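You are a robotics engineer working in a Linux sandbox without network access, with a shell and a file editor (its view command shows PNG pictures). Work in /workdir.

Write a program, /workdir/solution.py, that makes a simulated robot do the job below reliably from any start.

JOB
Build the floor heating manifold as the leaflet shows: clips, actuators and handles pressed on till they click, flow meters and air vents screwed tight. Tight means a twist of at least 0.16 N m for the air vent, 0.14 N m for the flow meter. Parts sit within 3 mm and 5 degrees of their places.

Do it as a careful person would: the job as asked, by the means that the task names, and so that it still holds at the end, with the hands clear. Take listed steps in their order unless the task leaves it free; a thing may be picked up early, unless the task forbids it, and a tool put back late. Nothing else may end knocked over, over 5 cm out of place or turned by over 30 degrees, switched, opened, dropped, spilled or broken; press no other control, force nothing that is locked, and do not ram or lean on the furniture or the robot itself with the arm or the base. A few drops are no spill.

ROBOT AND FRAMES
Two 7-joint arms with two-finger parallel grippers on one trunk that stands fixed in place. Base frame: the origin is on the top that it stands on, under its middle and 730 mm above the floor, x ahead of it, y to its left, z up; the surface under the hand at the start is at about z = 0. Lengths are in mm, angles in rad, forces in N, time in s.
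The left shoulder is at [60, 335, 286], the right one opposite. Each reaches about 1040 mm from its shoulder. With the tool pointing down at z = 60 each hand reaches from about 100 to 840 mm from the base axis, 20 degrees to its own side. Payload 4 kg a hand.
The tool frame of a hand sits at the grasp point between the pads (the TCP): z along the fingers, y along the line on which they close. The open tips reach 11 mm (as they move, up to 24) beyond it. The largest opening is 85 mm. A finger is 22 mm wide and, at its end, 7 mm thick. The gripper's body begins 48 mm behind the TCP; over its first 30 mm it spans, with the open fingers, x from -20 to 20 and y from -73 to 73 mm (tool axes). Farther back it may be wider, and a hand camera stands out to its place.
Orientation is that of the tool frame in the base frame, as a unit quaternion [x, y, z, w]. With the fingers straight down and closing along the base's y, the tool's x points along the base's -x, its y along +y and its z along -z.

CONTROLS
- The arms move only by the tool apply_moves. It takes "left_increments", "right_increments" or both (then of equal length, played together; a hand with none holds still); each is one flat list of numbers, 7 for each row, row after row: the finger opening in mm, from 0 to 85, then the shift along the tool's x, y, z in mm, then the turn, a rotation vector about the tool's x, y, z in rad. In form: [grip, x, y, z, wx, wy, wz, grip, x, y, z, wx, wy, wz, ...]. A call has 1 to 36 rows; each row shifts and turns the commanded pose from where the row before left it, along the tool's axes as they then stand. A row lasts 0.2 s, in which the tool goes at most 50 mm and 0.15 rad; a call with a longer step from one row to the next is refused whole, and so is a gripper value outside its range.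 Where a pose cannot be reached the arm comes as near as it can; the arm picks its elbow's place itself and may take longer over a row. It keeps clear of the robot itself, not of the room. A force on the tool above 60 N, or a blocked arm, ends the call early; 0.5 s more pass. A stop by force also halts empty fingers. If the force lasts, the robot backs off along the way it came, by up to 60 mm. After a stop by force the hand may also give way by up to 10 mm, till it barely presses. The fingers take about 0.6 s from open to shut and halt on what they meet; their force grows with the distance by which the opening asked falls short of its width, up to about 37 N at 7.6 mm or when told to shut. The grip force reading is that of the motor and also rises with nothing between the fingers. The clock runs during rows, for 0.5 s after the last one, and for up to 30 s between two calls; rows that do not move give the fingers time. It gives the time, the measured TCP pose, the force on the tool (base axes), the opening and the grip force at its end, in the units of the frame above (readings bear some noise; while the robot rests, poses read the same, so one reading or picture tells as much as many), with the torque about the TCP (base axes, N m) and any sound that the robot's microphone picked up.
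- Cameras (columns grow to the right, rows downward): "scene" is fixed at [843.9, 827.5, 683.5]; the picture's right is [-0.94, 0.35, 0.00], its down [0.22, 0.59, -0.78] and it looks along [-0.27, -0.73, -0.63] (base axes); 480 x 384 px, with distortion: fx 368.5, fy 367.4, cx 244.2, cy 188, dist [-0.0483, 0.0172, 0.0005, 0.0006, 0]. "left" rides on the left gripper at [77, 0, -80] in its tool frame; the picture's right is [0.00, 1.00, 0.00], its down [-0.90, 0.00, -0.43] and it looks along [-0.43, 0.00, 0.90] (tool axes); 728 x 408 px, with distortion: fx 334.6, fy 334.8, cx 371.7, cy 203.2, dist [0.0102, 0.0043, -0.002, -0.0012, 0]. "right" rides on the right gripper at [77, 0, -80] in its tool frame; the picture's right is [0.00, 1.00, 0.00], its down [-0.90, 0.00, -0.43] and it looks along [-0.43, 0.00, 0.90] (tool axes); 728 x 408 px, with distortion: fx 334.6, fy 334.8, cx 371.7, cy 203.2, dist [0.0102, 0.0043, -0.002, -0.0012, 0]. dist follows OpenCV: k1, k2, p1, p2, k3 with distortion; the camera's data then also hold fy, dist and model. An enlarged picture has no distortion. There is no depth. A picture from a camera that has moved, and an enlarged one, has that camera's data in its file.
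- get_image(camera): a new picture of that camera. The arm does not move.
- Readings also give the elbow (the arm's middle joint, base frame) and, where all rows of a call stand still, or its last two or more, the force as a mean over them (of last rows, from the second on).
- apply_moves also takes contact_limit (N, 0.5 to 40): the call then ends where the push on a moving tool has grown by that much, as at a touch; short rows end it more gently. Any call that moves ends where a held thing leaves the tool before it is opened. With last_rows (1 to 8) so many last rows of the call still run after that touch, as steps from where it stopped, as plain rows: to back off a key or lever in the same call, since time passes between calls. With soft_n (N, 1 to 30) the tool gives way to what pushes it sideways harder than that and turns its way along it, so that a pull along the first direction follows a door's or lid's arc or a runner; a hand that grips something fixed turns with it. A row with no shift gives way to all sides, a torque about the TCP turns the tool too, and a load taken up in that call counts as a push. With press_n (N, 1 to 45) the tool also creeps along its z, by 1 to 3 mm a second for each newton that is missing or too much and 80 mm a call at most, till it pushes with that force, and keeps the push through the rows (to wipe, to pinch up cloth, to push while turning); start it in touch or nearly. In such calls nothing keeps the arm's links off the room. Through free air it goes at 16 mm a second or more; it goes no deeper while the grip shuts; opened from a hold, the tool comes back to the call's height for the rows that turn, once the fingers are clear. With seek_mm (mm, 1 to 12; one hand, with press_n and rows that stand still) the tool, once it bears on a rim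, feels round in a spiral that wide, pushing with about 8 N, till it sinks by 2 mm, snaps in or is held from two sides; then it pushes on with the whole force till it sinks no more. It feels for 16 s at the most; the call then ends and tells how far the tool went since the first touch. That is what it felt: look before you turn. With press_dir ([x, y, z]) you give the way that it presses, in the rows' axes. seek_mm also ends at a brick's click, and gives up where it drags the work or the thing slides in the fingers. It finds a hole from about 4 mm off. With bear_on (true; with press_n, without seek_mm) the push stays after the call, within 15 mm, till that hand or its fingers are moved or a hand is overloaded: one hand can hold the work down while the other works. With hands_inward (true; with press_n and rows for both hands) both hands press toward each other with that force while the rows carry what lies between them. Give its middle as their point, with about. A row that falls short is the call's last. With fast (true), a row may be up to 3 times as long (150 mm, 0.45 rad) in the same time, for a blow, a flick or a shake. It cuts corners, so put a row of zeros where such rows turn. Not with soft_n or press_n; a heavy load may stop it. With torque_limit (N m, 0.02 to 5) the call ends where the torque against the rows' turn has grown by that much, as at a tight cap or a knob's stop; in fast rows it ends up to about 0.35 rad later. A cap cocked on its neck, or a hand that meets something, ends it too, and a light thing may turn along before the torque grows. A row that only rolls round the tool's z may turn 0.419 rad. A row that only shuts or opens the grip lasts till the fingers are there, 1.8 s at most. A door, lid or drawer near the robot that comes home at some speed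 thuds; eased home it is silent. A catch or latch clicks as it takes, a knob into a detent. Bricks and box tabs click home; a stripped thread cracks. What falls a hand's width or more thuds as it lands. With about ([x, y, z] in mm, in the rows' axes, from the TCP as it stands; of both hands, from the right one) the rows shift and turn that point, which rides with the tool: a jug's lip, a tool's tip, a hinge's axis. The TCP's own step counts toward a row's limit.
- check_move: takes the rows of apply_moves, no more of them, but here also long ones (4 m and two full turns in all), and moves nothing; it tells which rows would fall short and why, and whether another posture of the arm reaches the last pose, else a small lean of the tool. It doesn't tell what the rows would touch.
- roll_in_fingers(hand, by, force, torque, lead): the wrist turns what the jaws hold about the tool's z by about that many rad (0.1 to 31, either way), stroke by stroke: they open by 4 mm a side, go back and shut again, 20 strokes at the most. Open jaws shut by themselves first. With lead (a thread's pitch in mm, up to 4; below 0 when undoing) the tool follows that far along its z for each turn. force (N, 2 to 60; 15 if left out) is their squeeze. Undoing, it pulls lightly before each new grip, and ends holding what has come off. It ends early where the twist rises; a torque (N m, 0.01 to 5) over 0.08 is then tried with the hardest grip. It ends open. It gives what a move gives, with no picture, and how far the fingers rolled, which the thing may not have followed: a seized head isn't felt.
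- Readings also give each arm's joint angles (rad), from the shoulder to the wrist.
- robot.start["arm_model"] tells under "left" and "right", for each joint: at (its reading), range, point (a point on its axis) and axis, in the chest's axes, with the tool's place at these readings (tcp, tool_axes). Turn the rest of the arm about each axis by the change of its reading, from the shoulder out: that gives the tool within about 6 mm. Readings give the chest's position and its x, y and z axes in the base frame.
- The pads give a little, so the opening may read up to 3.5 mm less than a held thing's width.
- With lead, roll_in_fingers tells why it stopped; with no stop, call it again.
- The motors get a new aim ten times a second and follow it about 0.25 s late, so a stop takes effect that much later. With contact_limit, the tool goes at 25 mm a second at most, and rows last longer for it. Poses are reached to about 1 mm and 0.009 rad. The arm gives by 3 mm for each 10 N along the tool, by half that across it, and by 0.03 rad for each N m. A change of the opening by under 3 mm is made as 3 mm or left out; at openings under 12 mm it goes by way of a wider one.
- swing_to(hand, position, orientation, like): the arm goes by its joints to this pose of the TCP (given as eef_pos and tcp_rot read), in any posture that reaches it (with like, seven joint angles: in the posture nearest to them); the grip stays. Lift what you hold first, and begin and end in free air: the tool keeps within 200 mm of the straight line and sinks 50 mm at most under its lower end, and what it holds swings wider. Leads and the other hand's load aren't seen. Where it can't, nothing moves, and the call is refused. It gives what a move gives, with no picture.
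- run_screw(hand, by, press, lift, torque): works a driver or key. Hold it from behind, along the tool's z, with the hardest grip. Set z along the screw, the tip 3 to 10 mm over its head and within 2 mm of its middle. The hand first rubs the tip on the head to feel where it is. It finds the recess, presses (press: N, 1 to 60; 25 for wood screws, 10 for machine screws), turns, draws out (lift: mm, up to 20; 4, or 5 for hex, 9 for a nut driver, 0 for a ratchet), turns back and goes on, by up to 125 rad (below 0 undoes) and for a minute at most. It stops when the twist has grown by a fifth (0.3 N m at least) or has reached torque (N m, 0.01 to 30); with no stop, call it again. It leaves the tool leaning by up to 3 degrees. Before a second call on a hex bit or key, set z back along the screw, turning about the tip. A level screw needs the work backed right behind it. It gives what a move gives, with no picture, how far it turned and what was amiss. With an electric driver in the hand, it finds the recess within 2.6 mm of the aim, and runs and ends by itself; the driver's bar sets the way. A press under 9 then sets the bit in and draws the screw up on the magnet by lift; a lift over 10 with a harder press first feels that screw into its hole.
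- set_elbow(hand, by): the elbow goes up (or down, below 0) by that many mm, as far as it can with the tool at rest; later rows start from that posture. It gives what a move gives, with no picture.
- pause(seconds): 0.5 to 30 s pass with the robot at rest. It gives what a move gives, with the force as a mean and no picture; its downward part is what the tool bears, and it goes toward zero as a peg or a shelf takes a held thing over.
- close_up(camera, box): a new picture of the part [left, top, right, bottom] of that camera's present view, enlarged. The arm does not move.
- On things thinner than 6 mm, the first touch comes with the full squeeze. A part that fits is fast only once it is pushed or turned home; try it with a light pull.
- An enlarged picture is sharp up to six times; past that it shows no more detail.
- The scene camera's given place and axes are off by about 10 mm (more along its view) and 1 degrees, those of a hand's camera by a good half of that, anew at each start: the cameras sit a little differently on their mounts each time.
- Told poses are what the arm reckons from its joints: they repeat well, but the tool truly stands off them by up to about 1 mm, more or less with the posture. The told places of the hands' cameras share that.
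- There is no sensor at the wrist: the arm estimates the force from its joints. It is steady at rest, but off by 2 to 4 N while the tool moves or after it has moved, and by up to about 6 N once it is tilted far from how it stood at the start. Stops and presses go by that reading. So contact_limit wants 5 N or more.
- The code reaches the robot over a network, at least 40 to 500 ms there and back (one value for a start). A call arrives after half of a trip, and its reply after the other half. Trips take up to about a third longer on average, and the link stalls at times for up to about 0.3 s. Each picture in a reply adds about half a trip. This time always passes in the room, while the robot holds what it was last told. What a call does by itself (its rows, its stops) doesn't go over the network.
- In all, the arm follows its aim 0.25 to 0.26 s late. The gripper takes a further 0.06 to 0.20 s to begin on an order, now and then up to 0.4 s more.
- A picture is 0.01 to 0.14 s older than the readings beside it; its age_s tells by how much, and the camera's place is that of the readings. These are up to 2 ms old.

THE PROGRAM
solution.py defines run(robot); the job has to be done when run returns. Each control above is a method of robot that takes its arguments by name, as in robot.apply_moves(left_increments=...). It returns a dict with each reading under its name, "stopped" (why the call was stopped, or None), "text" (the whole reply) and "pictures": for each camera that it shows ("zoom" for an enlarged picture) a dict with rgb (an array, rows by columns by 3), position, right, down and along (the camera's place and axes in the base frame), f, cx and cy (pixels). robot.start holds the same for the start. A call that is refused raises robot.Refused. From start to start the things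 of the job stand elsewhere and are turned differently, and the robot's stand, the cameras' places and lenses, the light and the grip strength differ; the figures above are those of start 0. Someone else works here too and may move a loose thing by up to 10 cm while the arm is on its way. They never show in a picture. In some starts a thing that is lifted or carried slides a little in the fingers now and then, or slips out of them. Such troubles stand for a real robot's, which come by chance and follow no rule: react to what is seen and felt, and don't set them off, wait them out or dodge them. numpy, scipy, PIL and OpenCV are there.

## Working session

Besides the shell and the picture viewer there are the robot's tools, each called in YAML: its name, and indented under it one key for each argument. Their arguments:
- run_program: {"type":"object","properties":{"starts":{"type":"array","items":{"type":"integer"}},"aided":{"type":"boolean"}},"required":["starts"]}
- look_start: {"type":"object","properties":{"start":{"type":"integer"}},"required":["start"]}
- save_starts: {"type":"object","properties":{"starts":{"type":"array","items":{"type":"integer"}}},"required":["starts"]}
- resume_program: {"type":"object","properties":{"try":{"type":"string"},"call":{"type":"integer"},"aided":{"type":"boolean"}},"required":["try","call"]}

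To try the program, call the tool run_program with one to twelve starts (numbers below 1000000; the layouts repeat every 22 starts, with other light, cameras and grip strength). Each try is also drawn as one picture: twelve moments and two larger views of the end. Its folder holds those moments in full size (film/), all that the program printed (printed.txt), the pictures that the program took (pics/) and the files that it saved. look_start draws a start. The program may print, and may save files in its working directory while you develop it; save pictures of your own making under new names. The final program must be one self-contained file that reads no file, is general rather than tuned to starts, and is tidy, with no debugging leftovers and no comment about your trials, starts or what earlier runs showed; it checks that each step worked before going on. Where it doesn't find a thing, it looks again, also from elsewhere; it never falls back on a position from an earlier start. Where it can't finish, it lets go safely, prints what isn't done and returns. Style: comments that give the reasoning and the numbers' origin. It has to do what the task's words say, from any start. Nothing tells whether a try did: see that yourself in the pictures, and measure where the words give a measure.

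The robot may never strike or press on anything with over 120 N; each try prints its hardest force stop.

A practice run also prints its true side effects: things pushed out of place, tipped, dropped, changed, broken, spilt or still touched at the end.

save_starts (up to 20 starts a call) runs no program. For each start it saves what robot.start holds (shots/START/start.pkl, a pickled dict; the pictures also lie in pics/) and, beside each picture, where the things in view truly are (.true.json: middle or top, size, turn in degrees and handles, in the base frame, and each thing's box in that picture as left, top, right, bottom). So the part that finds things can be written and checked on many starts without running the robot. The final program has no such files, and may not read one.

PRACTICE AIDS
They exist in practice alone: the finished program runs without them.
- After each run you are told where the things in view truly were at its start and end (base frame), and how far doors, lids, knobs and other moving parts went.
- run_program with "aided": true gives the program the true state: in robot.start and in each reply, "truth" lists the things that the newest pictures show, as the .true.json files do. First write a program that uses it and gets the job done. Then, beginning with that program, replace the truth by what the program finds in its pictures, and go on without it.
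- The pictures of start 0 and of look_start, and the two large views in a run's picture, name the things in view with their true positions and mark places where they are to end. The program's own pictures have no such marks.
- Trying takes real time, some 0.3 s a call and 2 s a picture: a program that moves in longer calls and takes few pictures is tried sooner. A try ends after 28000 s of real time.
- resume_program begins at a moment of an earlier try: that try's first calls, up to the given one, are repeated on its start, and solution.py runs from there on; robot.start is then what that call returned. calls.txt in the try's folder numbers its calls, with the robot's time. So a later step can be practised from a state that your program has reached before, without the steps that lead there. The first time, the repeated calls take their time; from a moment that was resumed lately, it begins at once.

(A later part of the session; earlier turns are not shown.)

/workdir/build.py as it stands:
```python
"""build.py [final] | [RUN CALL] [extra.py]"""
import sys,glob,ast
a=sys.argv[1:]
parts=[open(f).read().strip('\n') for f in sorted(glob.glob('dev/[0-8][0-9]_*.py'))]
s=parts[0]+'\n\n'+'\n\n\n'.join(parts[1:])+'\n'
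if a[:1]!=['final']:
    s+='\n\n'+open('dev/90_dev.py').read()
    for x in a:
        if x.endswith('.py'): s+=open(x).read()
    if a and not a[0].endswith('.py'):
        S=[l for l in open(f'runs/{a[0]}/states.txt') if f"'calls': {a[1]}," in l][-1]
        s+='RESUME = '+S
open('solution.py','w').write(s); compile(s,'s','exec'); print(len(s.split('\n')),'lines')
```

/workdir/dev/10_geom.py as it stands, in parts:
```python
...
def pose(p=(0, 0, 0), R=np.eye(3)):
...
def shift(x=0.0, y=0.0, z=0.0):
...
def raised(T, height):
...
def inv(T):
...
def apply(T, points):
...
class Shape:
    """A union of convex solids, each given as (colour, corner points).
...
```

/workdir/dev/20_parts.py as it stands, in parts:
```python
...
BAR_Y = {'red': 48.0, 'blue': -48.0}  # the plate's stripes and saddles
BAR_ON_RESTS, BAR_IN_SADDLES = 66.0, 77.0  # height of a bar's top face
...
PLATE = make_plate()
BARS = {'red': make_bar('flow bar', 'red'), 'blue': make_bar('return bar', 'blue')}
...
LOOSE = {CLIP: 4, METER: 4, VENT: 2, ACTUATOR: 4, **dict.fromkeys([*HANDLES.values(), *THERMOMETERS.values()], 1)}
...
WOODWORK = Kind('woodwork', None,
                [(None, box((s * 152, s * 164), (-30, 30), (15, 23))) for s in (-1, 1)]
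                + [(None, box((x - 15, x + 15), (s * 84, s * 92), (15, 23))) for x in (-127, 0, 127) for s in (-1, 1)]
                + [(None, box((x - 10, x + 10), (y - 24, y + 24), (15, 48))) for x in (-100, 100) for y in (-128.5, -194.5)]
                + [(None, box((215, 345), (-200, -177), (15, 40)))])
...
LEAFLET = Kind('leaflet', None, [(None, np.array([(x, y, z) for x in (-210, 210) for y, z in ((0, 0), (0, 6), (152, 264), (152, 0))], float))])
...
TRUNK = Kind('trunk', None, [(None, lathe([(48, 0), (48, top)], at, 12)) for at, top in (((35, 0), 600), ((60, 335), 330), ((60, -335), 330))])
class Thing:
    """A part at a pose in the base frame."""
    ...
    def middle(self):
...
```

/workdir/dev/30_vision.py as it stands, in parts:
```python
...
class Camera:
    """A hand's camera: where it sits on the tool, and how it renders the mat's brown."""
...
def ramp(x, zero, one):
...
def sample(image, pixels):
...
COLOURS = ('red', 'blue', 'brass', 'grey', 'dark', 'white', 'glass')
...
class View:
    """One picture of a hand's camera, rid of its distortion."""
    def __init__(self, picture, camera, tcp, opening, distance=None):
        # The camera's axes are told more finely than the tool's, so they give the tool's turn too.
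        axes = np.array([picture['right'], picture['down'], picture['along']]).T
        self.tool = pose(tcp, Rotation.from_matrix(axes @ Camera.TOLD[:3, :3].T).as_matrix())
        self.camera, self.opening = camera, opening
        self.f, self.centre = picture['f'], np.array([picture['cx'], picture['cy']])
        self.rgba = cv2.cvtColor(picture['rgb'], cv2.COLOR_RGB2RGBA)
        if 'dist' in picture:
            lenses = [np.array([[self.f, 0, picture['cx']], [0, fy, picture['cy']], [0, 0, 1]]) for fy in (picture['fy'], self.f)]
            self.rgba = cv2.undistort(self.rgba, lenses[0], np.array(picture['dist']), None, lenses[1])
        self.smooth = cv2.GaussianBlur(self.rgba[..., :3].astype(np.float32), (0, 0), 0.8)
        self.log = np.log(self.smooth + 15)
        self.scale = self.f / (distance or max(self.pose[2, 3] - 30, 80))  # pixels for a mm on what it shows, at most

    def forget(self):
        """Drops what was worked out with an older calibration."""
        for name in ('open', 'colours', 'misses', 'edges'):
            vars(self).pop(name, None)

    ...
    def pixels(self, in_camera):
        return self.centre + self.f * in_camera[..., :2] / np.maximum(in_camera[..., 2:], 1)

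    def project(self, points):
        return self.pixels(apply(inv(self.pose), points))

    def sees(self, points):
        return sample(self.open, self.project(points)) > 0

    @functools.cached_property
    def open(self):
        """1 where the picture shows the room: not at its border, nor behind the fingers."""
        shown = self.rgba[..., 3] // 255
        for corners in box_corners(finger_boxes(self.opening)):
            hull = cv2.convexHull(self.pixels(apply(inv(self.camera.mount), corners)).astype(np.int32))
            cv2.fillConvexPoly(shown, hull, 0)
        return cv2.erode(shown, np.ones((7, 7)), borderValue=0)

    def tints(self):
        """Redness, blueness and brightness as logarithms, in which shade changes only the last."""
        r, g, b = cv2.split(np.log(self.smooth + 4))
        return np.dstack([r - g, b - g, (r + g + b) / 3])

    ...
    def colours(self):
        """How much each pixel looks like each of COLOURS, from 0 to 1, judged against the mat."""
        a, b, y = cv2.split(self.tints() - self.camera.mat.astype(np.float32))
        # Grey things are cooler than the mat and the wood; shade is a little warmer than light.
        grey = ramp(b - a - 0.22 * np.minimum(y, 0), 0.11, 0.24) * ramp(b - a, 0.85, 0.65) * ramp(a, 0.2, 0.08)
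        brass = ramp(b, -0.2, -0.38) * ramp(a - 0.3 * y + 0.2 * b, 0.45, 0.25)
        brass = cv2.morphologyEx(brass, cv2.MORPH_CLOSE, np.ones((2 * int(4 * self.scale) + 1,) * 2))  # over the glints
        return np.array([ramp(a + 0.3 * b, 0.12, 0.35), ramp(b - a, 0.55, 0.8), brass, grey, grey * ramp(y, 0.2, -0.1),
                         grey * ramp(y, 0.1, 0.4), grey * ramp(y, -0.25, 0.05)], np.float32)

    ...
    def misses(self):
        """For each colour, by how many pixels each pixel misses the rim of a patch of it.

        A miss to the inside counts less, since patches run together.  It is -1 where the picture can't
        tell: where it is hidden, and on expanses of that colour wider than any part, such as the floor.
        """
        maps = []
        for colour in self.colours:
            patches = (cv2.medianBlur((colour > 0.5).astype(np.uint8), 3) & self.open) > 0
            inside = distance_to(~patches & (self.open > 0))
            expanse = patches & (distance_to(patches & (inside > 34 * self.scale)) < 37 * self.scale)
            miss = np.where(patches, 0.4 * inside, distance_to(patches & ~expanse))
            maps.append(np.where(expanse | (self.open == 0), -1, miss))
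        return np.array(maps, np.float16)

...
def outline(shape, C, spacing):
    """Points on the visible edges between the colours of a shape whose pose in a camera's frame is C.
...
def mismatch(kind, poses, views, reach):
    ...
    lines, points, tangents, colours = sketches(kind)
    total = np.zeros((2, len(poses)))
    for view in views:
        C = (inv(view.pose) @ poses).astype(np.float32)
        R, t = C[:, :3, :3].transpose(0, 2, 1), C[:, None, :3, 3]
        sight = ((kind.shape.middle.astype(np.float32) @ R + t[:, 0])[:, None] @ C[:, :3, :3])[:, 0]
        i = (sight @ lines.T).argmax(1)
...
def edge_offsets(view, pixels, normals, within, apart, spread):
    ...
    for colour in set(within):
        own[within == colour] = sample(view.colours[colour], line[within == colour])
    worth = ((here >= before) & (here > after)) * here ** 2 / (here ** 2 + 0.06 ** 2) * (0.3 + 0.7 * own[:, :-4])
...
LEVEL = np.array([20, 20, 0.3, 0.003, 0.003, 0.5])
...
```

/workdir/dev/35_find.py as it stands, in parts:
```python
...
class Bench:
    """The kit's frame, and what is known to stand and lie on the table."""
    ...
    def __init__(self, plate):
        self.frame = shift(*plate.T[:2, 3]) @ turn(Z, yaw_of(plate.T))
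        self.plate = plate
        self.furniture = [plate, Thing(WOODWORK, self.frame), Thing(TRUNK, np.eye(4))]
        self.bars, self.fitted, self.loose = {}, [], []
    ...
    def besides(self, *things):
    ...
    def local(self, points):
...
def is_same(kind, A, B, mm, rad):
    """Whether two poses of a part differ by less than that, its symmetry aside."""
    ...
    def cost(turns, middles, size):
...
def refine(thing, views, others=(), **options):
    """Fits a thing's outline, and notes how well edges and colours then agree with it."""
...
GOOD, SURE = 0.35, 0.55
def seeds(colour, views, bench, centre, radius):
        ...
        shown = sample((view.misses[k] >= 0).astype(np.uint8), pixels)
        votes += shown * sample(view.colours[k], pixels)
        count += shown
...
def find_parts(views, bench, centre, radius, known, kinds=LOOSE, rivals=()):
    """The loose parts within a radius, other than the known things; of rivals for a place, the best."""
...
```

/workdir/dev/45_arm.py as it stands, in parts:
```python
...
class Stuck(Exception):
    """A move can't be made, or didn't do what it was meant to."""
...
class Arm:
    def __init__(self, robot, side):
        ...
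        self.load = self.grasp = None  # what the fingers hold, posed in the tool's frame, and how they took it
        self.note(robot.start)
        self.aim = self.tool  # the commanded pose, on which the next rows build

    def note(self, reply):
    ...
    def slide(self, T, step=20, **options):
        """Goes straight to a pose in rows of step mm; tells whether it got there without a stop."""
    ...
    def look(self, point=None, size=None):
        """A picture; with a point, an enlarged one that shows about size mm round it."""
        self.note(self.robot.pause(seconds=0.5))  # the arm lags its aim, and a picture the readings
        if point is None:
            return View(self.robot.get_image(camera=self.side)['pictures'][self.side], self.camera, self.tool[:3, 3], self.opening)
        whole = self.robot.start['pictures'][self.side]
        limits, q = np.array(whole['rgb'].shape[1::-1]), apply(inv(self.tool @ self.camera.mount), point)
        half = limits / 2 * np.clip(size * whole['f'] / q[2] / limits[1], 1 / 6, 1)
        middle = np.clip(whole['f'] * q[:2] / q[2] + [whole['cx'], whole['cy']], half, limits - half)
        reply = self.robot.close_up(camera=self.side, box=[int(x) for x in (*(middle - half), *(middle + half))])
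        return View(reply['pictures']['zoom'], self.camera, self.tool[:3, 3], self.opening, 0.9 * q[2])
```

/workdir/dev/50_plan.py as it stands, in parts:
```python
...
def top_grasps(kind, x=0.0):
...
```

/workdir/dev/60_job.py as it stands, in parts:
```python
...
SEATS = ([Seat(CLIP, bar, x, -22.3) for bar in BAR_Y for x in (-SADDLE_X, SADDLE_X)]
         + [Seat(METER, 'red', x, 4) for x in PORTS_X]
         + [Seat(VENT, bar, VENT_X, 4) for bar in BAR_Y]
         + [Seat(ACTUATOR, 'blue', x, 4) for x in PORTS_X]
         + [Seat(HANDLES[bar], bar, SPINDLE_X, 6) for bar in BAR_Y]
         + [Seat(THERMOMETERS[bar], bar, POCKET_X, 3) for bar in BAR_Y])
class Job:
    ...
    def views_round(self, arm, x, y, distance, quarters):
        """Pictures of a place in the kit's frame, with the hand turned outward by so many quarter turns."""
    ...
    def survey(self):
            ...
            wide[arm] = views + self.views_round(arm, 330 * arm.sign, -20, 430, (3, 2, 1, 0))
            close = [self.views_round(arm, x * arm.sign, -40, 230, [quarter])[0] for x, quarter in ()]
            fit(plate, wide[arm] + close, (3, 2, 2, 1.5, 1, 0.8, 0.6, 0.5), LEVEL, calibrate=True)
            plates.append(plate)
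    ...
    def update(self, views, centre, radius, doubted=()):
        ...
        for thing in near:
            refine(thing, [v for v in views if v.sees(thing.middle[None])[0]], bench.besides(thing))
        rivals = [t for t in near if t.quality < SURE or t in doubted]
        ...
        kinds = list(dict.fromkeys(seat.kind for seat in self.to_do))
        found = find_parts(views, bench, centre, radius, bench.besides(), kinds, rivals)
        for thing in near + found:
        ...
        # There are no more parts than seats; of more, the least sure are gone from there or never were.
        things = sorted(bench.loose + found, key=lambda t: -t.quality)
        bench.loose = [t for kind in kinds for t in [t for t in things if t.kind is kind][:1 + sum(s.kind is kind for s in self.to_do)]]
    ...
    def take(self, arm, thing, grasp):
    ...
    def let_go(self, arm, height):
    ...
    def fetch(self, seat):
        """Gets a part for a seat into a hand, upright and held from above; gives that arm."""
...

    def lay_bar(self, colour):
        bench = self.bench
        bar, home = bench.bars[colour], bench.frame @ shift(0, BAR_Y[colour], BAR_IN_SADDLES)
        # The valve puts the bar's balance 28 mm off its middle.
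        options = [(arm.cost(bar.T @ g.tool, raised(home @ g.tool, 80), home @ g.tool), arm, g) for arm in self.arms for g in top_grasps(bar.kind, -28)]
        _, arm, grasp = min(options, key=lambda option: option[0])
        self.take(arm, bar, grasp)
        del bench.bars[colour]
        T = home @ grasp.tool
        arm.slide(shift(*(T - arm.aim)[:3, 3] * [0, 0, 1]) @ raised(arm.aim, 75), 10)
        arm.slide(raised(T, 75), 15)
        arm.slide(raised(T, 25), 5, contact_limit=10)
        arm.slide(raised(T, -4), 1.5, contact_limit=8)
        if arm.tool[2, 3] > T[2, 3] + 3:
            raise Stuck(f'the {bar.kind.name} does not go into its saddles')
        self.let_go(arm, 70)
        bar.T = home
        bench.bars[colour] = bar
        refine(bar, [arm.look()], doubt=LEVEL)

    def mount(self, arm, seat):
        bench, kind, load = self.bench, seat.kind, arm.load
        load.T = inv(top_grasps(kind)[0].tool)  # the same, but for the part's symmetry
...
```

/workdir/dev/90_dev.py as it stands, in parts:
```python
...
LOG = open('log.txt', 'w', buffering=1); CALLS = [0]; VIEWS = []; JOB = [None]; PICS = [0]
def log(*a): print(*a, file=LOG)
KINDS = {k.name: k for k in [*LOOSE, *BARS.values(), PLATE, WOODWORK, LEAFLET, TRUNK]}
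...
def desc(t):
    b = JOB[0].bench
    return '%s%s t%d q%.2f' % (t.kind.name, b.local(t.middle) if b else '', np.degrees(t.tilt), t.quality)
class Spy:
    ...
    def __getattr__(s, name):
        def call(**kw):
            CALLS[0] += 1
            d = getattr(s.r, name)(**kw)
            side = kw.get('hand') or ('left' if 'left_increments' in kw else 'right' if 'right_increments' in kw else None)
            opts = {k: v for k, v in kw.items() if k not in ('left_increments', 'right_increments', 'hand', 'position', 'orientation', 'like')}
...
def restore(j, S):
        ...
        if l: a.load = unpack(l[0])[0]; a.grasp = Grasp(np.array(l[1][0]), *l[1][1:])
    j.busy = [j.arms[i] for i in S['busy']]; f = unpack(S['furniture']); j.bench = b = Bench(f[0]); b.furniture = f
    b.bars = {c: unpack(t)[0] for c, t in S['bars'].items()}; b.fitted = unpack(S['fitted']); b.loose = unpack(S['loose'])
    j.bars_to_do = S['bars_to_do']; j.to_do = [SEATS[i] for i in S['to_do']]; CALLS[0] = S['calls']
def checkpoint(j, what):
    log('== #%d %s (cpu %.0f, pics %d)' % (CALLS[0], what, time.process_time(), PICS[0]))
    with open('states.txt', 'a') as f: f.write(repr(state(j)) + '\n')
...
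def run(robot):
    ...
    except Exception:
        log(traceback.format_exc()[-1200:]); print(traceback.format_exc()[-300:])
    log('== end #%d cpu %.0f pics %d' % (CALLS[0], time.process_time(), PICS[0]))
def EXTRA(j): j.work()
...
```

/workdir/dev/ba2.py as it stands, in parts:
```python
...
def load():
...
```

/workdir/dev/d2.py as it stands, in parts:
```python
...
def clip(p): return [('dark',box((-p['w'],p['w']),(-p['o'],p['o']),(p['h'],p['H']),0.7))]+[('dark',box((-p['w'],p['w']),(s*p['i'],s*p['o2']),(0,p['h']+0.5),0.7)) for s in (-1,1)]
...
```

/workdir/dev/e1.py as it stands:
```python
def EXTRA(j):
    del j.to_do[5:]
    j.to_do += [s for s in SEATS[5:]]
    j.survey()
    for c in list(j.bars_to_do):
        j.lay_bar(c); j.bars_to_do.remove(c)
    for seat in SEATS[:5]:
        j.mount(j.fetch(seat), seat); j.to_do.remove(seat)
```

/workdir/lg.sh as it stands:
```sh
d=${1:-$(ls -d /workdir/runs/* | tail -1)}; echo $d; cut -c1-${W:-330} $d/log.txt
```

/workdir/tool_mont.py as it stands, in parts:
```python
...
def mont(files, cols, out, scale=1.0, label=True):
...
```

View /workdir/runs/014_start0/film.png

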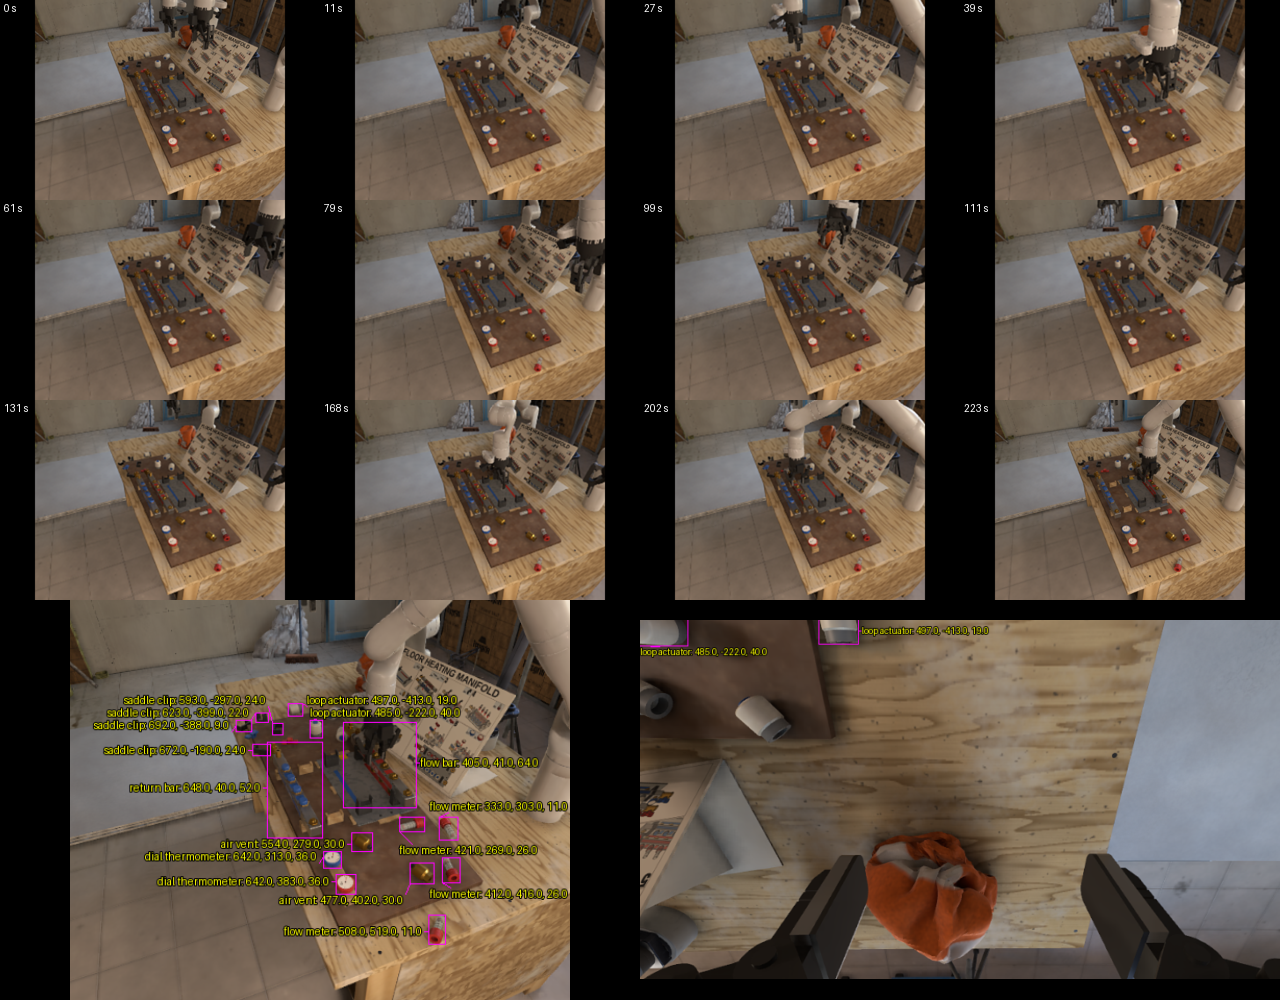

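```bash
cd /workdir; python3 - <<'E'
s=open('dev/60_job.py').read()
a=s.index("    def lay_bar("); b=s.index("    def mount(")
s=s[:a]+'''    def lay_bar(self, colour):
        """Lifts a bar into its saddles, and again if it then lies off its place."""
        bench = self.bench
        bar, home = bench.bars[colour], bench.frame @ shift(0, BAR_Y[colour], BAR_IN_SADDLES)
        for _ in range(4):
            # The valve puts the bar's balance 28 mm off its middle.
            options = [(arm.cost(bar.T @ grasp.tool, raised(home @ grasp.tool, 60), home @ grasp.tool), arm, grasp)
                       for arm in self.arms for grasp in top_grasps(bar.kind, -28)]
            _, arm, grasp = min(options, key=lambda option: option[0])
            self.take(arm, bar, grasp)
            T = home @ grasp.tool
            arm.slide(raised(T, 45), 12, contact_limit=12)  # its underside clears the saddles' cheeks at 18
            arm.slide(raised(T, -5), 1.5, contact_limit=8)
            arm.slide(raised(arm.aim, -1))
            self.let_go(arm, 90)
            bar.T = home
            refine(bar, [arm.look()], doubt=LEVEL, spreads=(5, 3, 2, 1.2, 0.8, 0.5))
            if bar.quality > GOOD and is_same(bar.kind, bar.T, home, 1.8, 0.02):
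                return
        raise Stuck(f'the {bar.kind.name} does not go into its saddles')

'''+s[b:]
s=s.replace("found = find_parts(views, bench, centre, radius, bench.besides(), kinds, rivals)","found = find_parts(views, bench, centre, radius, bench.besides(bench.woodwork), kinds, rivals)")
s=s.replace("refine(thing, [v for v in views if v.sees(thing.middle[None])[0]], bench.besides(thing))","refine(thing, [v for v in views if v.sees(thing.middle[None])[0]], bench.besides(thing, bench.woodwork))")
s=s.replace("""            close = [self.views_round(arm, x * arm.sign, -40, 230, [quarter])[0] for x, quarter in ()]
            fit(plate, wide[arm] + close,""","""            fit(plate, wide[arm],""")
open('dev/60_job.py','w').write(s)
s=open('dev/35_find.py').read()
s=s.replace("""        self.plate = plate
        self.furniture = [plate, Thing(WOODWORK, self.frame), Thing(TRUNK, np.eye(4))]""","""        self.plate, self.woodwork = plate, Thing(WOODWORK, self.frame)
        self.furniture = [plate, self.woodwork, Thing(TRUNK, np.eye(4))]""")
open('dev/35_find.py','w').write(s)
s=open('dev/90_dev.py').read()
s=s.replace("b.furniture = f\n","b.furniture = f; b.woodwork = f[1]\n")
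open('dev/90_dev.py','w').write(s)
E
cat > dev/v0.py <<'E'
# offline access to a run's views and fits
import sys,pickle,time,glob,ast; sys.path.insert(0,'.')
for f in sorted(glob.glob('dev/[0-8][0-9]_*.py')): exec(compile(open(f).read(),f,'exec'))
from tool_mont import mont
np.set_printoptions(precision=2,suppress=True,linewidth=170)
KINDS = {k.name: k for k in [*LOOSE, *BARS.values(), PLATE, WOODWORK, LEAFLET, TRUNK]}
def unpack(ts):
    out = []
    for n, T, q in ts:
        out.append(Thing(KINDS[n], np.array(T))); out[-1].quality = q
    return out
def many(f):
    out=[]
    with open(f,'rb') as h:
        while True:
            try: out.append(pickle.load(h))
            except EOFError: return out
class Run:
    def __init__(s,name):
        s.d='runs/'+name; s.raw={v['tag']:v for v in many(s.d+'/views.pkl')}; s.fits=many(s.d+'/fits.pkl')
        try: s.states=[ast.literal_eval(l.replace('np.float64','').replace('np.int64','')) for l in open(s.d+'/states.txt')]
        except FileNotFoundError: s.states=[]
    def bench(s,tag=0):
        S=([x for x in s.states if x['calls']<=tag] or s.states[:1])[-1]; f=unpack(S['furniture']); b=Bench(f[0]); b.furniture=f; b.woodwork=f[1]
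        b.bars={c:unpack(t)[0] for c,t in S['bars'].items()}; b.fitted=unpack(S['fitted']); b.loose=unpack(S['loose']); b.S=S; return b
    def view(s,tag,final=True):
        r=s.raw[tag]; v=View.__new__(View); c=Camera(); c.mount,c.mat=r['mount'],r['mat']
        if final and s.states: c.mount,c.mat=map(np.array,s.bench(tag).S['cams'][r['side']=='right'])
        v.tool,v.camera,v.opening,v.f,v.centre,v.scale=r['tool'],c,r['opening'],r['f'],r['centre'],r['scale']
        v.rgba=cv2.imdecode(np.frombuffer(r['png'],'u1'),-1); v.smooth=cv2.GaussianBlur(v.rgba[...,:3].astype(np.float32),(0,0),0.8); v.log=np.log(v.smooth+15); v.tag=tag; return v
    def fit(s,tag):
        f=[f for f in s.fits if tag in f['tags']][-1]; vs=[s.view(t) for t in f['tags']]
        if f['what']=='hand':
            for v in vs: v.tool=np.eye(4)
        return vs,unpack(f['things']),f
def outl(t,view,sp):
    sh=t.kind.shape
    if None in sh.colours and t.kind in (WOODWORK,LEAFLET): sh=Shape([('red',c) for _,c in sh.solids])
    o=outline(sh,inv(view.pose)@t.T,sp)
    return [] if o is None else view.project(apply(t.T,o[0])).clip(-999,2000)
def draw(view,things,sp=3,col=(0,255,0),k=1):
    im=cv2.resize(view.rgba[:,:,2::-1],None,fx=k,fy=k,interpolation=cv2.INTER_CUBIC); im=(255*(im/255.)**0.8).astype('u1')
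    for t in things:
        for p in outl(t,view,sp): cv2.circle(im,tuple(np.round(((p+.5)*k-.5)*16).astype(int)),12,col,-1,cv2.LINE_AA,4)
    return im
def crop(view,P,things=(),size=90,out=240):
    c=view.project(np.array(P,float)); h=size/2*view.f/np.linalg.norm(view.pose[:3,3]-P); sc=out/(2*h)
    M=np.array([[sc,0,out/2-sc*c[0]],[0,sc,out/2-sc*c[1]]])
    im=cv2.warpAffine(np.ascontiguousarray(view.rgba[:,:,2::-1]),M,(out,out),flags=cv2.INTER_CUBIC); im=(255*(im/255.)**0.7).astype('u1')
    for t in things:
        for p in outl(t,view,size/45): cv2.circle(im,tuple(np.round((M@[*p,1])*16).astype(int)),12,(0,255,0),-1,cv2.LINE_AA,4)
    return im
def desc(t,b): return '%s%s t%d q%.2f' % (t.kind.name, b.local(t.middle).round(1), np.degrees(t.tilt), t.quality)
E
cat > show.py <<'E'
"""show.py RUN scale cols tag... : views with their fits"""
exec(open('dev/v0.py').read())
r=Run(sys.argv[1]); ims=[]
for tag in map(int,sys.argv[4:]):
    try:
        vs,ts,f=r.fit(tag); ims+=[draw(v,ts,2.5) for v in vs if v.tag==tag or (f['what']=='update' and tag==f['tags'][-1])]
    except IndexError: ims.append(draw(r.view(tag),[]))
mont(ims,int(sys.argv[3]),'v/m1.png',float(sys.argv[2]))
E
python3 build.py dev/e1.py
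```

```text
1706 lines
```

run_program:
  starts: [0]

```text
start 0: the program ran to its end; ended at 442 s after 197 calls; force stops 0; side effects: mf clip2 is still touched; picture: runs/015_start0/film.png
truly, at the start (base frame, mm): flow bar middle [582.0, 40.0, 52.0], turned 90.0 degrees; dial thermometer middle [642.0, 383.0, 36.0], turned 90.0 degrees; return bar middle [648.0, 40.0, 52.0], turned 90.0 degrees; dial thermometer middle [642.0, 313.0, 36.0], turned 90.0 degrees; saddle clip middle [623.0, -399.0, 22.0], turned 18.0 degrees; saddle clip middle [692.0, -388.0, 9.0], turned 155.0 degrees; saddle clip middle [593.0, -297.0, 24.0], turned -21.0 degrees; saddle clip middle [672.0, -190.0, 24.0], turned 29.0 degrees; flow meter middle [333.0, 303.0, 11.0], turned 172.0 degrees; flow meter middle [508.0, 519.0, 11.0], turned -48.0 degrees; flow meter middle [421.0, 269.0, 26.0], turned -43.0 degrees; flow meter middle [412.0, 416.0, 26.0], turned -175.0 degrees; air vent middle [554.0, 279.0, 30.0], turned -159.0 degrees; air vent middle [477.0, 402.0, 30.0], turned -158.0 degrees; loop actuator middle [485.0, -222.0, 40.0], turned 90.0 degrees; loop actuator middle [497.0, -413.0, 19.0], turned -87.0 degrees
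truly, at the end (base frame, mm): flow bar middle [406.0, 41.0, 63.0], turned 90.0 degrees; dial thermometer middle [642.0, 383.0, 36.0], turned 90.0 degrees; return bar middle [501.0, 40.0, 63.0], turned 90.0 degrees; dial thermometer middle [642.0, 313.0, 36.0], turned 90.0 degrees; saddle clip middle [623.0, -399.0, 22.0], turned 18.0 degrees; saddle clip middle [693.0, -389.0, 105.0], turned 117.0 degrees; saddle clip middle [406.0, -42.0, 69.0], turned -90.0 degrees; saddle clip middle [672.0, -190.0, 24.0], turned 30.0 degrees; flow meter middle [333.0, 303.0, 11.0], turned 172.0 degrees; flow meter middle [508.0, 519.0, 11.0], turned -48.0 degrees; flow meter middle [421.0, 269.0, 26.0], turned -43.0 degrees; flow meter middle [412.0, 416.0, 26.0], turned -175.0 degrees; air vent middle [554.0, 279.0, 30.0], turned -159.0 degrees; air vent middle [477.0, 402.0, 30.0], turned -158.0 degrees; loop actuator middle [485.0, -222.0, 40.0], turned 90.0 degrees; loop actuator middle [497.0, -413.0, 19.0], turned -87.0 degrees
^^^^
  File "solution.py", line 1009, in fly
    self.swing(self.tool_at(joints), joints)
    ~~~~~~~~~~^^^^^^^^^^^^^^^^^^^^^^^^^^^^^^
  File "solution.py", line 1025, in swing
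    raise Stuck(f'a swing was refused: {why}')
<run_path>.Stuck: a swing was refused: it found no way there; nothing moved
```

```bash
cd /workdir; W=420 sh lg.sh
```

```text
/workdir/runs/015_start0
survey [453.2  68.4   0. ] 90.0 ['flow bar[ -28.5 -128.2   51.8] t0 q0.56', 'return bar[ -28.6 -194.5   51.6] t0 q0.54', 'leaflet[-87.6 237.8 132. ] t0 q0.00'] 
  clip[-466.7 -170.2   20.7] t159 q0.68; clip[-257.6 -218.4   24. ] t89 q0.64; clip[-456.  -239.3    9. ] t89 q0.59; clip[-365.1 -140.2   24. ] t90 q0.56; flow meter[347.9  41.2  26.3] t96 q0.81; flow meter[201.4  33.9  26.3] t96 q0.77; flow meter[451.4 -54.8  11.3] t96 q0.68; flow meter[237.5 121.1   7.2] t96 q0.66; air vent[333.7 -23.1  30. ] t89 q0.70; air vent[ 211.6 -100.3   30. ] t90 q0.62; actuator[-289.6  -31
== #81 bar red (cpu 28, pics 19)
  take l flow bar[ -28.5 -128.2   51.8] t0 q0.56 w30/48 c0.0 lean 0 z 61.8
   #87 see flow bar q0.62 [-0.3 -0.3  0.1] [ 0.1 -0.  -0. ]
   #89 apply l {'contact_limit': 8} [ -27.9 -128.3   61.6] F [0.4 1.4 1.4] Mz 0.05 w 48.5 
   #90 apply l {} [ -27.9 -128.5   62. ] F [-0.5  1.7  2. ] Mz -0.01 w 30.0 
   #92 apply l {'contact_limit': 12} [-28.7  48.3 117.6] F [ 0.9  1.5 -6.9] Mz 0.02 w 30.0 
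   #93 apply l {'contact_limit': 8} [-28.7  48.   74.5] F [ 0.8  1.1 -4.5] Mz -0.01 w 30.0 STOP
   #98 see flow bar q0.61 [-0.1  0.3  0.1] [ 0.  -0.  -0.1]
== #98 bar blue (cpu 28, pics 21)
  take l return bar[ -28.6 -194.5   51.6] t0 q0.54 w30/48 c0.0 lean 0 z 61.6
   #103 see return bar q0.63 [-0.3 -0.2  0.3] [ 0.2 -0.  -0.1]
   #105 apply l {'contact_limit': 8} [ -28.4 -194.6   61. ] F [-1.3  1.8  0.6] Mz -0.02 w 48.5 
   #106 apply l {} [ -28.4 -194.6   61. ] F [-1.8  2.   1.4] Mz 0.00 w 30.0 
   #108 apply l {'contact_limit': 12} [-27.6 -47.3 118.1] F [ 0.4  0.2 -6.5] Mz -0.03 w 30.0 
   #109 apply l {'contact_limit': 8} [-28.4 -48.2  72.2] F [-0.2  2.5 -4.2] Mz 0.02 w 30.0 STOP
   #114 see return bar q0.58 [-0.4  0.2  0.2] [ 0.1 -0.  -0. ]
== #114 fetch clip at -110 mm on the flow bar (cpu 29, pics 23)
  #126 update [-365.1 -140.2] clip[-365.3 -140.1   24. ] t90 q0.61; blue handle[-360.5 -228.5   23.3] t89 q0.84; red handle[-270.9 -126.    23.5] t89 q0.80; clip[-467.6 -169.9   20.2] t158 q0.67
  take r clip[-365.3 -140.1   24. ] t90 q0.61 w48/64 c1.8 lean -24 z 44.1
   #130 see clip q0.65 [ 0.5  0.3 -0.2] [-0.   0.  -0.2]
   #132 apply r {'contact_limit': 8} [-371.7 -156.9   44.3] F [ 0.2 -1.   4.7] Mz 0.05 w 64.1 
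   #133 apply r {} [-371.7 -156.9   44.3] F [ 0.1 -1.1  4.7] Mz 0.04 w 48.5 
  put [-379.4 -134.8   47.2] lean 65 tilt 0
   #140 hand clip q0.55 [-1.9 -0.1  1.4] [-0.1 -3.7  0. ]
   #142 apply r {'contact_limit': 8} [-381.5 -134.4   59.9] F [-2.3 -4.5  3.2] Mz -0.13 w 48.5 
   #143 apply r {'contact_limit': 5} [-380.9 -134.6   46.5] F [-2.1 -4.7  4.8] Mz -0.06 w 48.5 
  #156 update [-359.9 -140.2] clip[-359.2 -140.7   29. ] t0 q0.70; blue handle[-360.4 -228.4   23.4] t89 q0.85; red handle[-270.8 -125.9   23.5] t90 q0.79
  take r clip[-359.2 -140.7   29. ] t0 q0.70 w48/64 c0.3 lean 0 z 43.0
   #160 see clip q0.69 [-0.2  0.1 -0.3] [-0.   0.  -0.4]
   #162 apply r {'contact_limit': 8} [-359.4 -140.1   41.9] F [ 1.9 -0.5  3.1] Mz 0.06 w 64.3 
   #163 apply r {} [-359.5 -140.1   42.2] F [ 1.7 -0.5  3.1] Mz 0.05 w 48.5 
== #164 mount clip at -110 mm on the flow bar (cpu 34, pics 32)
   #169 hand clip q0.57 [-1.1 -0.1 -0.1] [ 0.   0.6 -0. ]
   #171 see flow bar q0.36 [ 0.9 -0.2  0. ] [-0.   0.   0.1]
   #173 apply r {'contact_limit': 5} [-110.3   47.5   84.6] F [-0.6 -2.   2.3] Mz 0.04 w 48.5 STOP
   #174 apply r {'press_n': 20} [-110.3   47.3   82.6] F [-2.3 -5.5 16.9] Mz 0.06 w 48.5 heard: snap
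   #175 apply r {'press_n': 2} [-110.3   47.3   82.6] F [ 1.1 -2.7  1.3] Mz 0.06 w 48.5 
== #177 fetch clip at 110 mm on the flow bar (cpu 35, pics 34)
  #187 update [-456.  -239.3] clip[-456.3 -238.8    9. ] t90 q0.64; clip[-467.1 -169.2   21.2] t160 q0.67; blue handle[-360.1 -228.2   24.1] t90 q0.76
  take r clip[-456.3 -238.8    9. ] t90 q0.64 w48/64 c2.3 lean -30 z 33.4
   #191 see clip q0.64 [-0.2 -0.2 -0.1] [-0.  -0.   0.1]
   #193 apply r {'contact_limit': 8} [-447.6 -234.    32. ] F [ 0.7 -2.   1.1] Mz 0.08 w 64.3 
   #194 apply r {} [-448.8 -233.6   32.7] F [ 0.9 -0.6 -1.2] Mz -0.10 w 48.5 
  put [-335.6 -140.    38.5] lean 60 tilt 0
l
           ~~~~~~~~~~~~^^
Refused: it found no way there; nothing moved

During handling of the above exception, another exception occurred:

Traceback (most recent call last):
  File "solution.py", line 1692, in run
    EXTRA(j)
    ~~~~~^^^
  File "solution.py", line 1705, in EXTRA
    j.mount(j.fetch(seat), seat); j.to_do.remove(seat)
            ~~~~~~~^^^^^^
  File "solution.py", line 1641, in g
    r = f(*a, **k)
  File "solution.py", line 1503, in fetch
    self.put_down(arm, T)
    ~~~~~~~~~~~~~^^^^^^^^
  File "solution.py", line 1641, in g
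    r = f(*a, **k)
  File "solution.py", line 1452, in put_down
    height = self.hover(arm, self.relief(), T, 30)
  File "solution.py", line 1305, in hover
    self.use(arm).fly(relief, top, T)
    ~~~~~~~~~~~~~~~~~^^^^^^^^^^^^^^^^
  File "solution.py", line 1009, in fly
    self.swing(self.tool_at(joints), joints)
    ~~~~~~~~~~^^^^^^^^^^^^^^^^^^^^^^^^^^^^^^
  File "solution.py", line 1025, in swing
    raise Stuck(f'a swing was refused: {why}')
<run_path>.Stuck: a swing was refused: it found no way there; nothing moved

== end #197 cpu 36 pics 38
```

```bash
cd /workdir; python3 - <<'E'
s=open('dev/90_dev.py').read()
s=s.replace("""            d = getattr(s.r, name)(**kw)
""","""            try: d = getattr(s.r, name)(**kw)
            except s.Refused as e:
                a = JOB[0].arms[kw.get('hand') == 'right']; CALLS[0] -= 1
                log('   REFUSED', name, e, a.joints.round(2).tolist(), np.round(kw.get('like', 0), 2).tolist(), a.tool[:3, 3], np.array(kw.get('position', 0))); raise
""")
s=s.replace("log('== #%d %s (cpu %.0f, pics %d)' % (CALLS[0], what, time.process_time(), PICS[0]))","log('== #%d %s (cpu %.0f, pics %d, %.0f s)' % (CALLS[0], what, time.process_time(), PICS[0], time.time() - BEGUN))").replace("def log(*a)","BEGUN = time.time()\ndef log(*a)")
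s=s.replace("log(traceback.format_exc()[-1200:]); print(traceback.format_exc()[-300:])","log(''.join(l for l in traceback.format_exc().splitlines(True) if l.startswith('  File') or not l.startswith(' '))[-900:])")
open('dev/90_dev.py','w').write(s)
E
cat > dev/e1.py <<'E'
def EXTRA(j):
    for seat in [s for s in j.to_do if s in SEATS[:5]]:
        j.mount(j.fetch(seat), seat); j.to_do.remove(seat)
E
python3 build.py 015_start0 177 dev/e1.py
```

```text
1706 lines
```

resume_program:
  try: "015_start0"
  call: 177

```text
start 0: the program ran to its end; ended at 434 s after 13 calls; force stops 0; side effects: none; picture: runs/016_start0/film.png
truly, at the start (base frame, mm): flow bar middle [582.0, 40.0, 52.0], turned 90.0 degrees; dial thermometer middle [642.0, 383.0, 36.0], turned 90.0 degrees; return bar middle [648.0, 40.0, 52.0], turned 90.0 degrees; dial thermometer middle [642.0, 313.0, 36.0], turned 90.0 degrees; saddle clip middle [623.0, -399.0, 22.0], turned 18.0 degrees; saddle clip middle [692.0, -388.0, 9.0], turned 155.0 degrees; saddle clip middle [593.0, -297.0, 24.0], turned -21.0 degrees; saddle clip middle [672.0, -190.0, 24.0], turned 29.0 degrees; flow meter middle [333.0, 303.0, 11.0], turned 172.0 degrees; flow meter middle [508.0, 519.0, 11.0], turned -48.0 degrees; flow meter middle [421.0, 269.0, 26.0], turned -43.0 degrees; flow meter middle [412.0, 416.0, 26.0], turned -175.0 degrees; air vent middle [554.0, 279.0, 30.0], turned -159.0 degrees; air vent middle [477.0, 402.0, 30.0], turned -158.0 degrees; loop actuator middle [485.0, -222.0, 40.0], turned 90.0 degrees; loop actuator middle [497.0, -413.0, 19.0], turned -87.0 degrees
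truly, at the end (base frame, mm): flow bar middle [406.0, 41.0, 63.0], turned 90.0 degrees; dial thermometer middle [642.0, 383.0, 36.0], turned 90.0 degrees; return bar middle [501.0, 40.0, 63.0], turned 90.0 degrees; dial thermometer middle [642.0, 313.0, 36.0], turned 90.0 degrees; saddle clip middle [623.0, -399.0, 22.0], turned 18.0 degrees; saddle clip middle [692.0, -388.0, 9.0], turned 155.0 degrees; saddle clip middle [406.0, -42.0, 69.0], turned -90.0 degrees; saddle clip middle [672.0, -190.0, 24.0], turned 30.0 degrees; flow meter middle [333.0, 303.0, 11.0], turned 172.0 degrees; flow meter middle [508.0, 519.0, 11.0], turned -48.0 degrees; flow meter middle [421.0, 269.0, 26.0], turned -43.0 degrees; flow meter middle [412.0, 416.0, 26.0], turned -175.0 degrees; air vent middle [554.0, 279.0, 30.0], turned -159.0 degrees; air vent middle [477.0, 402.0, 30.0], turned -158.0 degrees; loop actuator middle [485.0, -222.0, 40.0], turned 90.0 degrees; loop actuator middle [497.0, -413.0, 19.0], turned -87.0 degrees
```

```bash
cd /workdir; sh lg.sh | tail -12; tail -5 runs/016*/calls.txt
```

```text
Traceback (most recent call last):
  File "solution.py", line 1696, in run
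  File "solution.py", line 1704, in EXTRA
  File "solution.py", line 1645, in g
  File "solution.py", line 1502, in fetch
  File "solution.py", line 1645, in g
  File "solution.py", line 1420, in take
  File "solution.py", line 1645, in g
  File "solution.py", line 1062, in look
KeyError: 'right'

== end #190 cpu 3 pics 3
186 427.1 s pause
187 427.1 s get_image
188 429.6 s apply_moves
189 432.5 s swing_to
190 433.6 s pause
```

```bash
cd /workdir; head -3 runs/016*/log.txt | cut -c1-200; ls -l --time-style=full-iso runs/015_start0/pics/*.png | awk '{print $7,$9}' | sed 's/\.[0-9]* .*\// /' | tr '\n' ';' | cut -c1-900; echo; ls -l --time-style=full-iso runs/015_start0 runs/016_start0 runs/014_start0| awk '{print $7,$9}'; python3 - <<'E'
import re,collections
t=0;c=collections.Counter();n=collections.Counter()
for l in open('/workdir/runs/015_start0/calls.txt'):
    a=l.split(); c[a[3]]+=float(a[1])-t; n[a[3]]+=1; t=float(a[1])
print(c,n)
E
uptime
```

```text
== #177 fetch clip at 110 mm on the flow bar (cpu 1, pics 0, 589 s)
  #187 update [-456.  -239.3] clip[-456.3 -239.     9. ] t90 q0.63; clip[-467.2 -169.4   21.1] t160 q0.67; blue handle[-360.2 -228.4   24. ] t90 q0.76
  take r clip[-456.3 -239.     9. ] t90 q0.63 w48/64 c2.3 lean -29 z 33.4
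00:00:00 000_left.png;00:00:00 000_right.png;00:00:00 000_scene.png;00:00:00 009_left.png;00:00:00 012_left.png;00:00:00 016_left.png;00:00:00 020_left.png;00:00:00 025_left.png;00:00:00 029_left.png;00:00:00 033_left.png;00:00:00 042_left.png;00:00:00 057_right.png;00:00:00 061_right.png;00:00:00 065_right.png;00:00:00 070_right.png;00:00:00 074_right.png;00:00:00 078_right.png;00:00:00 083_right.png;00:00:00 088_right.png;00:00:00 092_right.png;00:00:00 100_left.png;00:00:00 104_left.png;00:00:00 111_zoom.png;00:00:00 124_left.png;00:00:00 129_zoom.png;00:00:00 142_left.png;00:00:00 149_right.png;00:00:00 152_right.png;00:00:00 156_right.png;00:00:00 160_zoom.png;00:00:00 171_zoom.png;00:00:00 182_right.png;00:00:00 186_right.png;00:00:00 189_right.png;00:00:00 193_zoom.png;00:00:00 203_zoom.png;00:00:00 205_zoom.png;00:00:00 216_right.png;00:00:00 219_right.png;00:00:00 223_right.png;

 
 
00:00:00.000000000 calls.txt
22:02:29.065113546 film
00:00:00.000000000 film.png
22:01:13.637110364 fits.pkl
22:01:44.065111648 log.txt
22:01:13.490861073 pics
22:01:44.065111648 printed.txt
21:56:46.795557867 solution.py
22:01:03.206984997 states.txt
22:01:13.513110359 views.pkl
 
 
 
00:00:00.000000000 calls.txt
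22:13:39.513141824 film
00:00:00.000000000 film.png
22:12:58.777140106 fits.pkl
22:13:10.109140584 log.txt
22:12:58.619795370 pics
22:13:10.109140584 printed.txt
22:04:06.127343812 solution.py
22:12:28.886584083 states.txt
22:12:58.645140100 views.pkl
 
 
 
00:00:00.000000000 calls.txt
22:25:27.689171694 film
00:00:00.000000000 film.png
22:24:41.458302369 fits.pkl
22:24:51.077170149 log.txt
22:24:40.193903744 pics
22:14:17.313529216 printed.txt
22:14:17.039779720 solution.py
22:24:06.512635074 states.txt
22:24:40.225169692 views.pkl
Counter({'swing_to': 278.7, 'apply_moves': 121.29999999999994, 'pause': 40.600000000000016, 'get_image': 1.400000000000027, 'close_up': 0.20000000000001705}) Counter({'swing_to': 71, 'apply_moves': 49, 'pause': 38, 'get_image': 30, 'close_up': 8})
 22:25:43 up 11:41,  0 users,  load average: 0.02, 0.01, 0.04
```

```bash
cd /workdir; python3 - <<'E'
s=open('dev/45_arm.py').read()
s=s.replace("""        if point is None:
            return View(self.robot.get_image(camera=self.side)['pictures'][self.side], self.camera, self.tool[:3, 3], self.opening)
        whole = self.robot.start['pictures'][self.side]
        limits, q = np.array(whole['rgb'].shape[1::-1]), apply(inv(self.tool @ self.camera.mount), point)
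        half = limits / 2 * np.clip(size * whole['f'] / q[2] / limits[1], 1 / 6, 1)
        middle = np.clip(whole['f'] * q[:2] / q[2] + [whole['cx'], whole['cy']], half, limits - half)
""","""        if point is None:
            self.whole = View(self.robot.get_image(camera=self.side)['pictures'][self.side], self.camera, self.tool[:3, 3], self.opening)
            return self.whole
        limits, q = np.array(self.whole.rgba.shape[1::-1]), apply(inv(self.tool @ self.camera.mount), point)
        half = limits / 2 * np.clip(size * self.whole.f / q[2] / limits[1], 1 / 6, 1)
        middle = np.clip(self.whole.pixels(q), half, limits - half)
""")
s=s.replace("        self.note(robot.start)\n","        self.whole = None  # the last picture that wasn't enlarged\n        self.note(robot.start)\n")
open('dev/45_arm.py','w').write(s)
s=open('dev/30_vision.py').read()
s=s.replace("""        self.smooth = cv2.GaussianBlur(self.rgba[..., :3].astype(np.float32), (0, 0), 0.8)
        self.log = np.log(self.smooth + 15)
""","")
s=s.replace("""        \"\"\"Drops what was worked out with an older calibration.\"\"\"
        for name in ('open', 'colours', 'misses', 'edges'):""","""        \"\"\"Drops what was worked out from the picture, to free memory or after a new calibration.\"\"\"
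        for name in ('log', 'open', 'colours', 'misses', 'edges'):""")
s=s.replace("""    def tints(self):""","""    @functools.cached_property
    def log(self):
        return np.log(cv2.GaussianBlur(self.rgba[..., :3].astype(np.float32), (0, 0), 0.8) + 15)

    def tints(self):""").replace("np.log(self.smooth + 4)","np.log(np.exp(self.log) - 11)")
s=s.replace("grey * ramp(y, -0.25, 0.05)], np.float32)","grey * ramp(y, -0.25, 0.05)], np.float32).__mul__(255).astype(np.uint8)")
s=s.replace("""        return np.array([ramp(a + 0.3 * b, 0.12, 0.35), ramp(b - a, 0.55, 0.8), brass, grey, grey * ramp(y, 0.2, -0.1),
                         grey * ramp(y, 0.1, 0.4), grey * ramp(y, -0.25, 0.05)], np.float32).__mul__(255).astype(np.uint8)""",
"""        likeness = (ramp(a + 0.3 * b, 0.12, 0.35), ramp(b - a, 0.55, 0.8), brass, grey, grey * ramp(y, 0.2, -0.1),
                    grey * ramp(y, 0.1, 0.4), grey * ramp(y, -0.25, 0.05))
        return np.array([(255 * image).astype(np.uint8) for image in likeness])""").replace("each of COLOURS, from 0 to 1,","each of COLOURS, from 0 to 255,")
s=s.replace("(colour > 0.5)","(colour > 127)").replace("sample(view.colours[colour], line[within == colour])","sample(view.colours[colour], line[within == colour]) / 255")
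open('dev/30_vision.py','w').write(s)
s=open('dev/35_find.py').read()
s=s.replace("votes += shown * sample(view.colours[k], pixels)","votes += shown * (sample(view.colours[k], pixels) / 255)")
open('dev/35_find.py','w').write(s)
s=open('dev/60_job.py').read()
s=s.replace("""        things = sorted(bench.loose + found""","""        for view in views:
            view.forget()
        things = sorted(bench.loose + found""")
open('dev/60_job.py','w').write(s)
s=open('dev/v0.py').read()
s=s.replace(" v.smooth=cv2.GaussianBlur(v.rgba[...,:3].astype(np.float32),(0,0),0.8); v.log=np.log(v.smooth+15);","")
open('dev/v0.py','w').write(s)
s=open('dev/90_dev.py').read()
s=s.replace("            try: d = getattr(s.r, name)(**kw)\n","            t0 = time.time()\n            try: d = getattr(s.r, name)(**kw); TIMES[name] = TIMES.get(name, 0) + time.time() - t0\n")
s=s.replace("BEGUN = time.time()\n","BEGUN = time.time(); TIMES = {}\n")
s=s.replace("log('== end #%d cpu %.0f pics %d' % (CALLS[0], time.process_time(), PICS[0]))","import resource; log('== end #%d cpu %.0f pics %d' % (CALLS[0], time.process_time(), PICS[0]), {k: int(v) for k, v in TIMES.items()}, resource.getrusage(0).ru_maxrss // 1000, 'MB')")
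s=s.replace("CALLS[0] = S['calls']\n","CALLS[0] = S['calls']\n    for a in j.arms: a.whole = View(j.robot.get_image(camera=a.side)['pictures'][a.side], a.camera, a.tool[:3, 3], a.opening)\n")
open('dev/90_dev.py','w').write(s)
E
cat > dev/e1.py <<'E'
def EXTRA(j):
    for seat in [SEATS[1], SEATS[4]]:
        for k in range(2):
            try:
                j.mount(j.fetch(seat), seat); j.to_do.remove(seat); break
            except Stuck as e:
                log('STUCK', e)
                for a in j.arms:
                    if a.load:
                        a.slide(raised(a.aim, -100), 3, contact_limit=6); j.let_go(a, 80)
                break
E
python3 build.py 015_start0 177 dev/e1.py
```

```text
1722 lines
```

resume_program:
  try: "015_start0"
  call: 177

```text
start 0: the program ran to its end; ended at 745 s after 132 calls; force stops 0; side effects: none; picture: runs/017_start0/film.png
truly, at the start (base frame, mm): flow bar middle [582.0, 40.0, 52.0], turned 90.0 degrees; dial thermometer middle [642.0, 383.0, 36.0], turned 90.0 degrees; return bar middle [648.0, 40.0, 52.0], turned 90.0 degrees; dial thermometer middle [642.0, 313.0, 36.0], turned 90.0 degrees; saddle clip middle [623.0, -399.0, 22.0], turned 18.0 degrees; saddle clip middle [692.0, -388.0, 9.0], turned 155.0 degrees; saddle clip middle [593.0, -297.0, 24.0], turned -21.0 degrees; saddle clip middle [672.0, -190.0, 24.0], turned 29.0 degrees; flow meter middle [333.0, 303.0, 11.0], turned 172.0 degrees; flow meter middle [508.0, 519.0, 11.0], turned -48.0 degrees; flow meter middle [421.0, 269.0, 26.0], turned -43.0 degrees; flow meter middle [412.0, 416.0, 26.0], turned -175.0 degrees; air vent middle [554.0, 279.0, 30.0], turned -159.0 degrees; air vent middle [477.0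, 402.0, 30.0], turned -158.0 degrees; loop actuator middle [485.0, -222.0, 40.0], turned 90.0 degrees; loop actuator middle [497.0, -413.0, 19.0], turned -87.0 degrees
truly, at the end (base frame, mm): flow bar middle [406.0, 40.0, 63.0], turned 90.0 degrees; dial thermometer middle [642.0, 383.0, 36.0], turned 90.0 degrees; return bar middle [501.0, 40.0, 63.0], turned 90.0 degrees; dial thermometer middle [642.0, 313.0, 36.0], turned 90.0 degrees; saddle clip middle [623.0, -399.0, 22.0], turned 18.0 degrees; saddle clip middle [406.0, 178.0, 69.0], turned -90.0 degrees; saddle clip middle [406.0, -42.0, 69.0], turned -90.0 degrees; saddle clip middle [672.0, -190.0, 24.0], turned 30.0 degrees; flow meter middle [333.0, 303.0, 11.0], turned 172.0 degrees; flow meter middle [406.0, 142.0, 109.0], turned 19.0 degrees; flow meter middle [421.0, 269.0, 26.0], turned -43.0 degrees; flow meter middle [412.0, 416.0, 26.0], turned -175.0 degrees; air vent middle [554.0, 279.0, 30.0], turned -159.0 degrees; air vent middle [477.0, 402.0, 30.0], turned -158.0 degrees; loop actuator middle [485.0, -222.0, 40.0], turned 90.0 degrees; loop actuator middle [497.0, -413.0, 19.0], turned -87.0 degrees
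```

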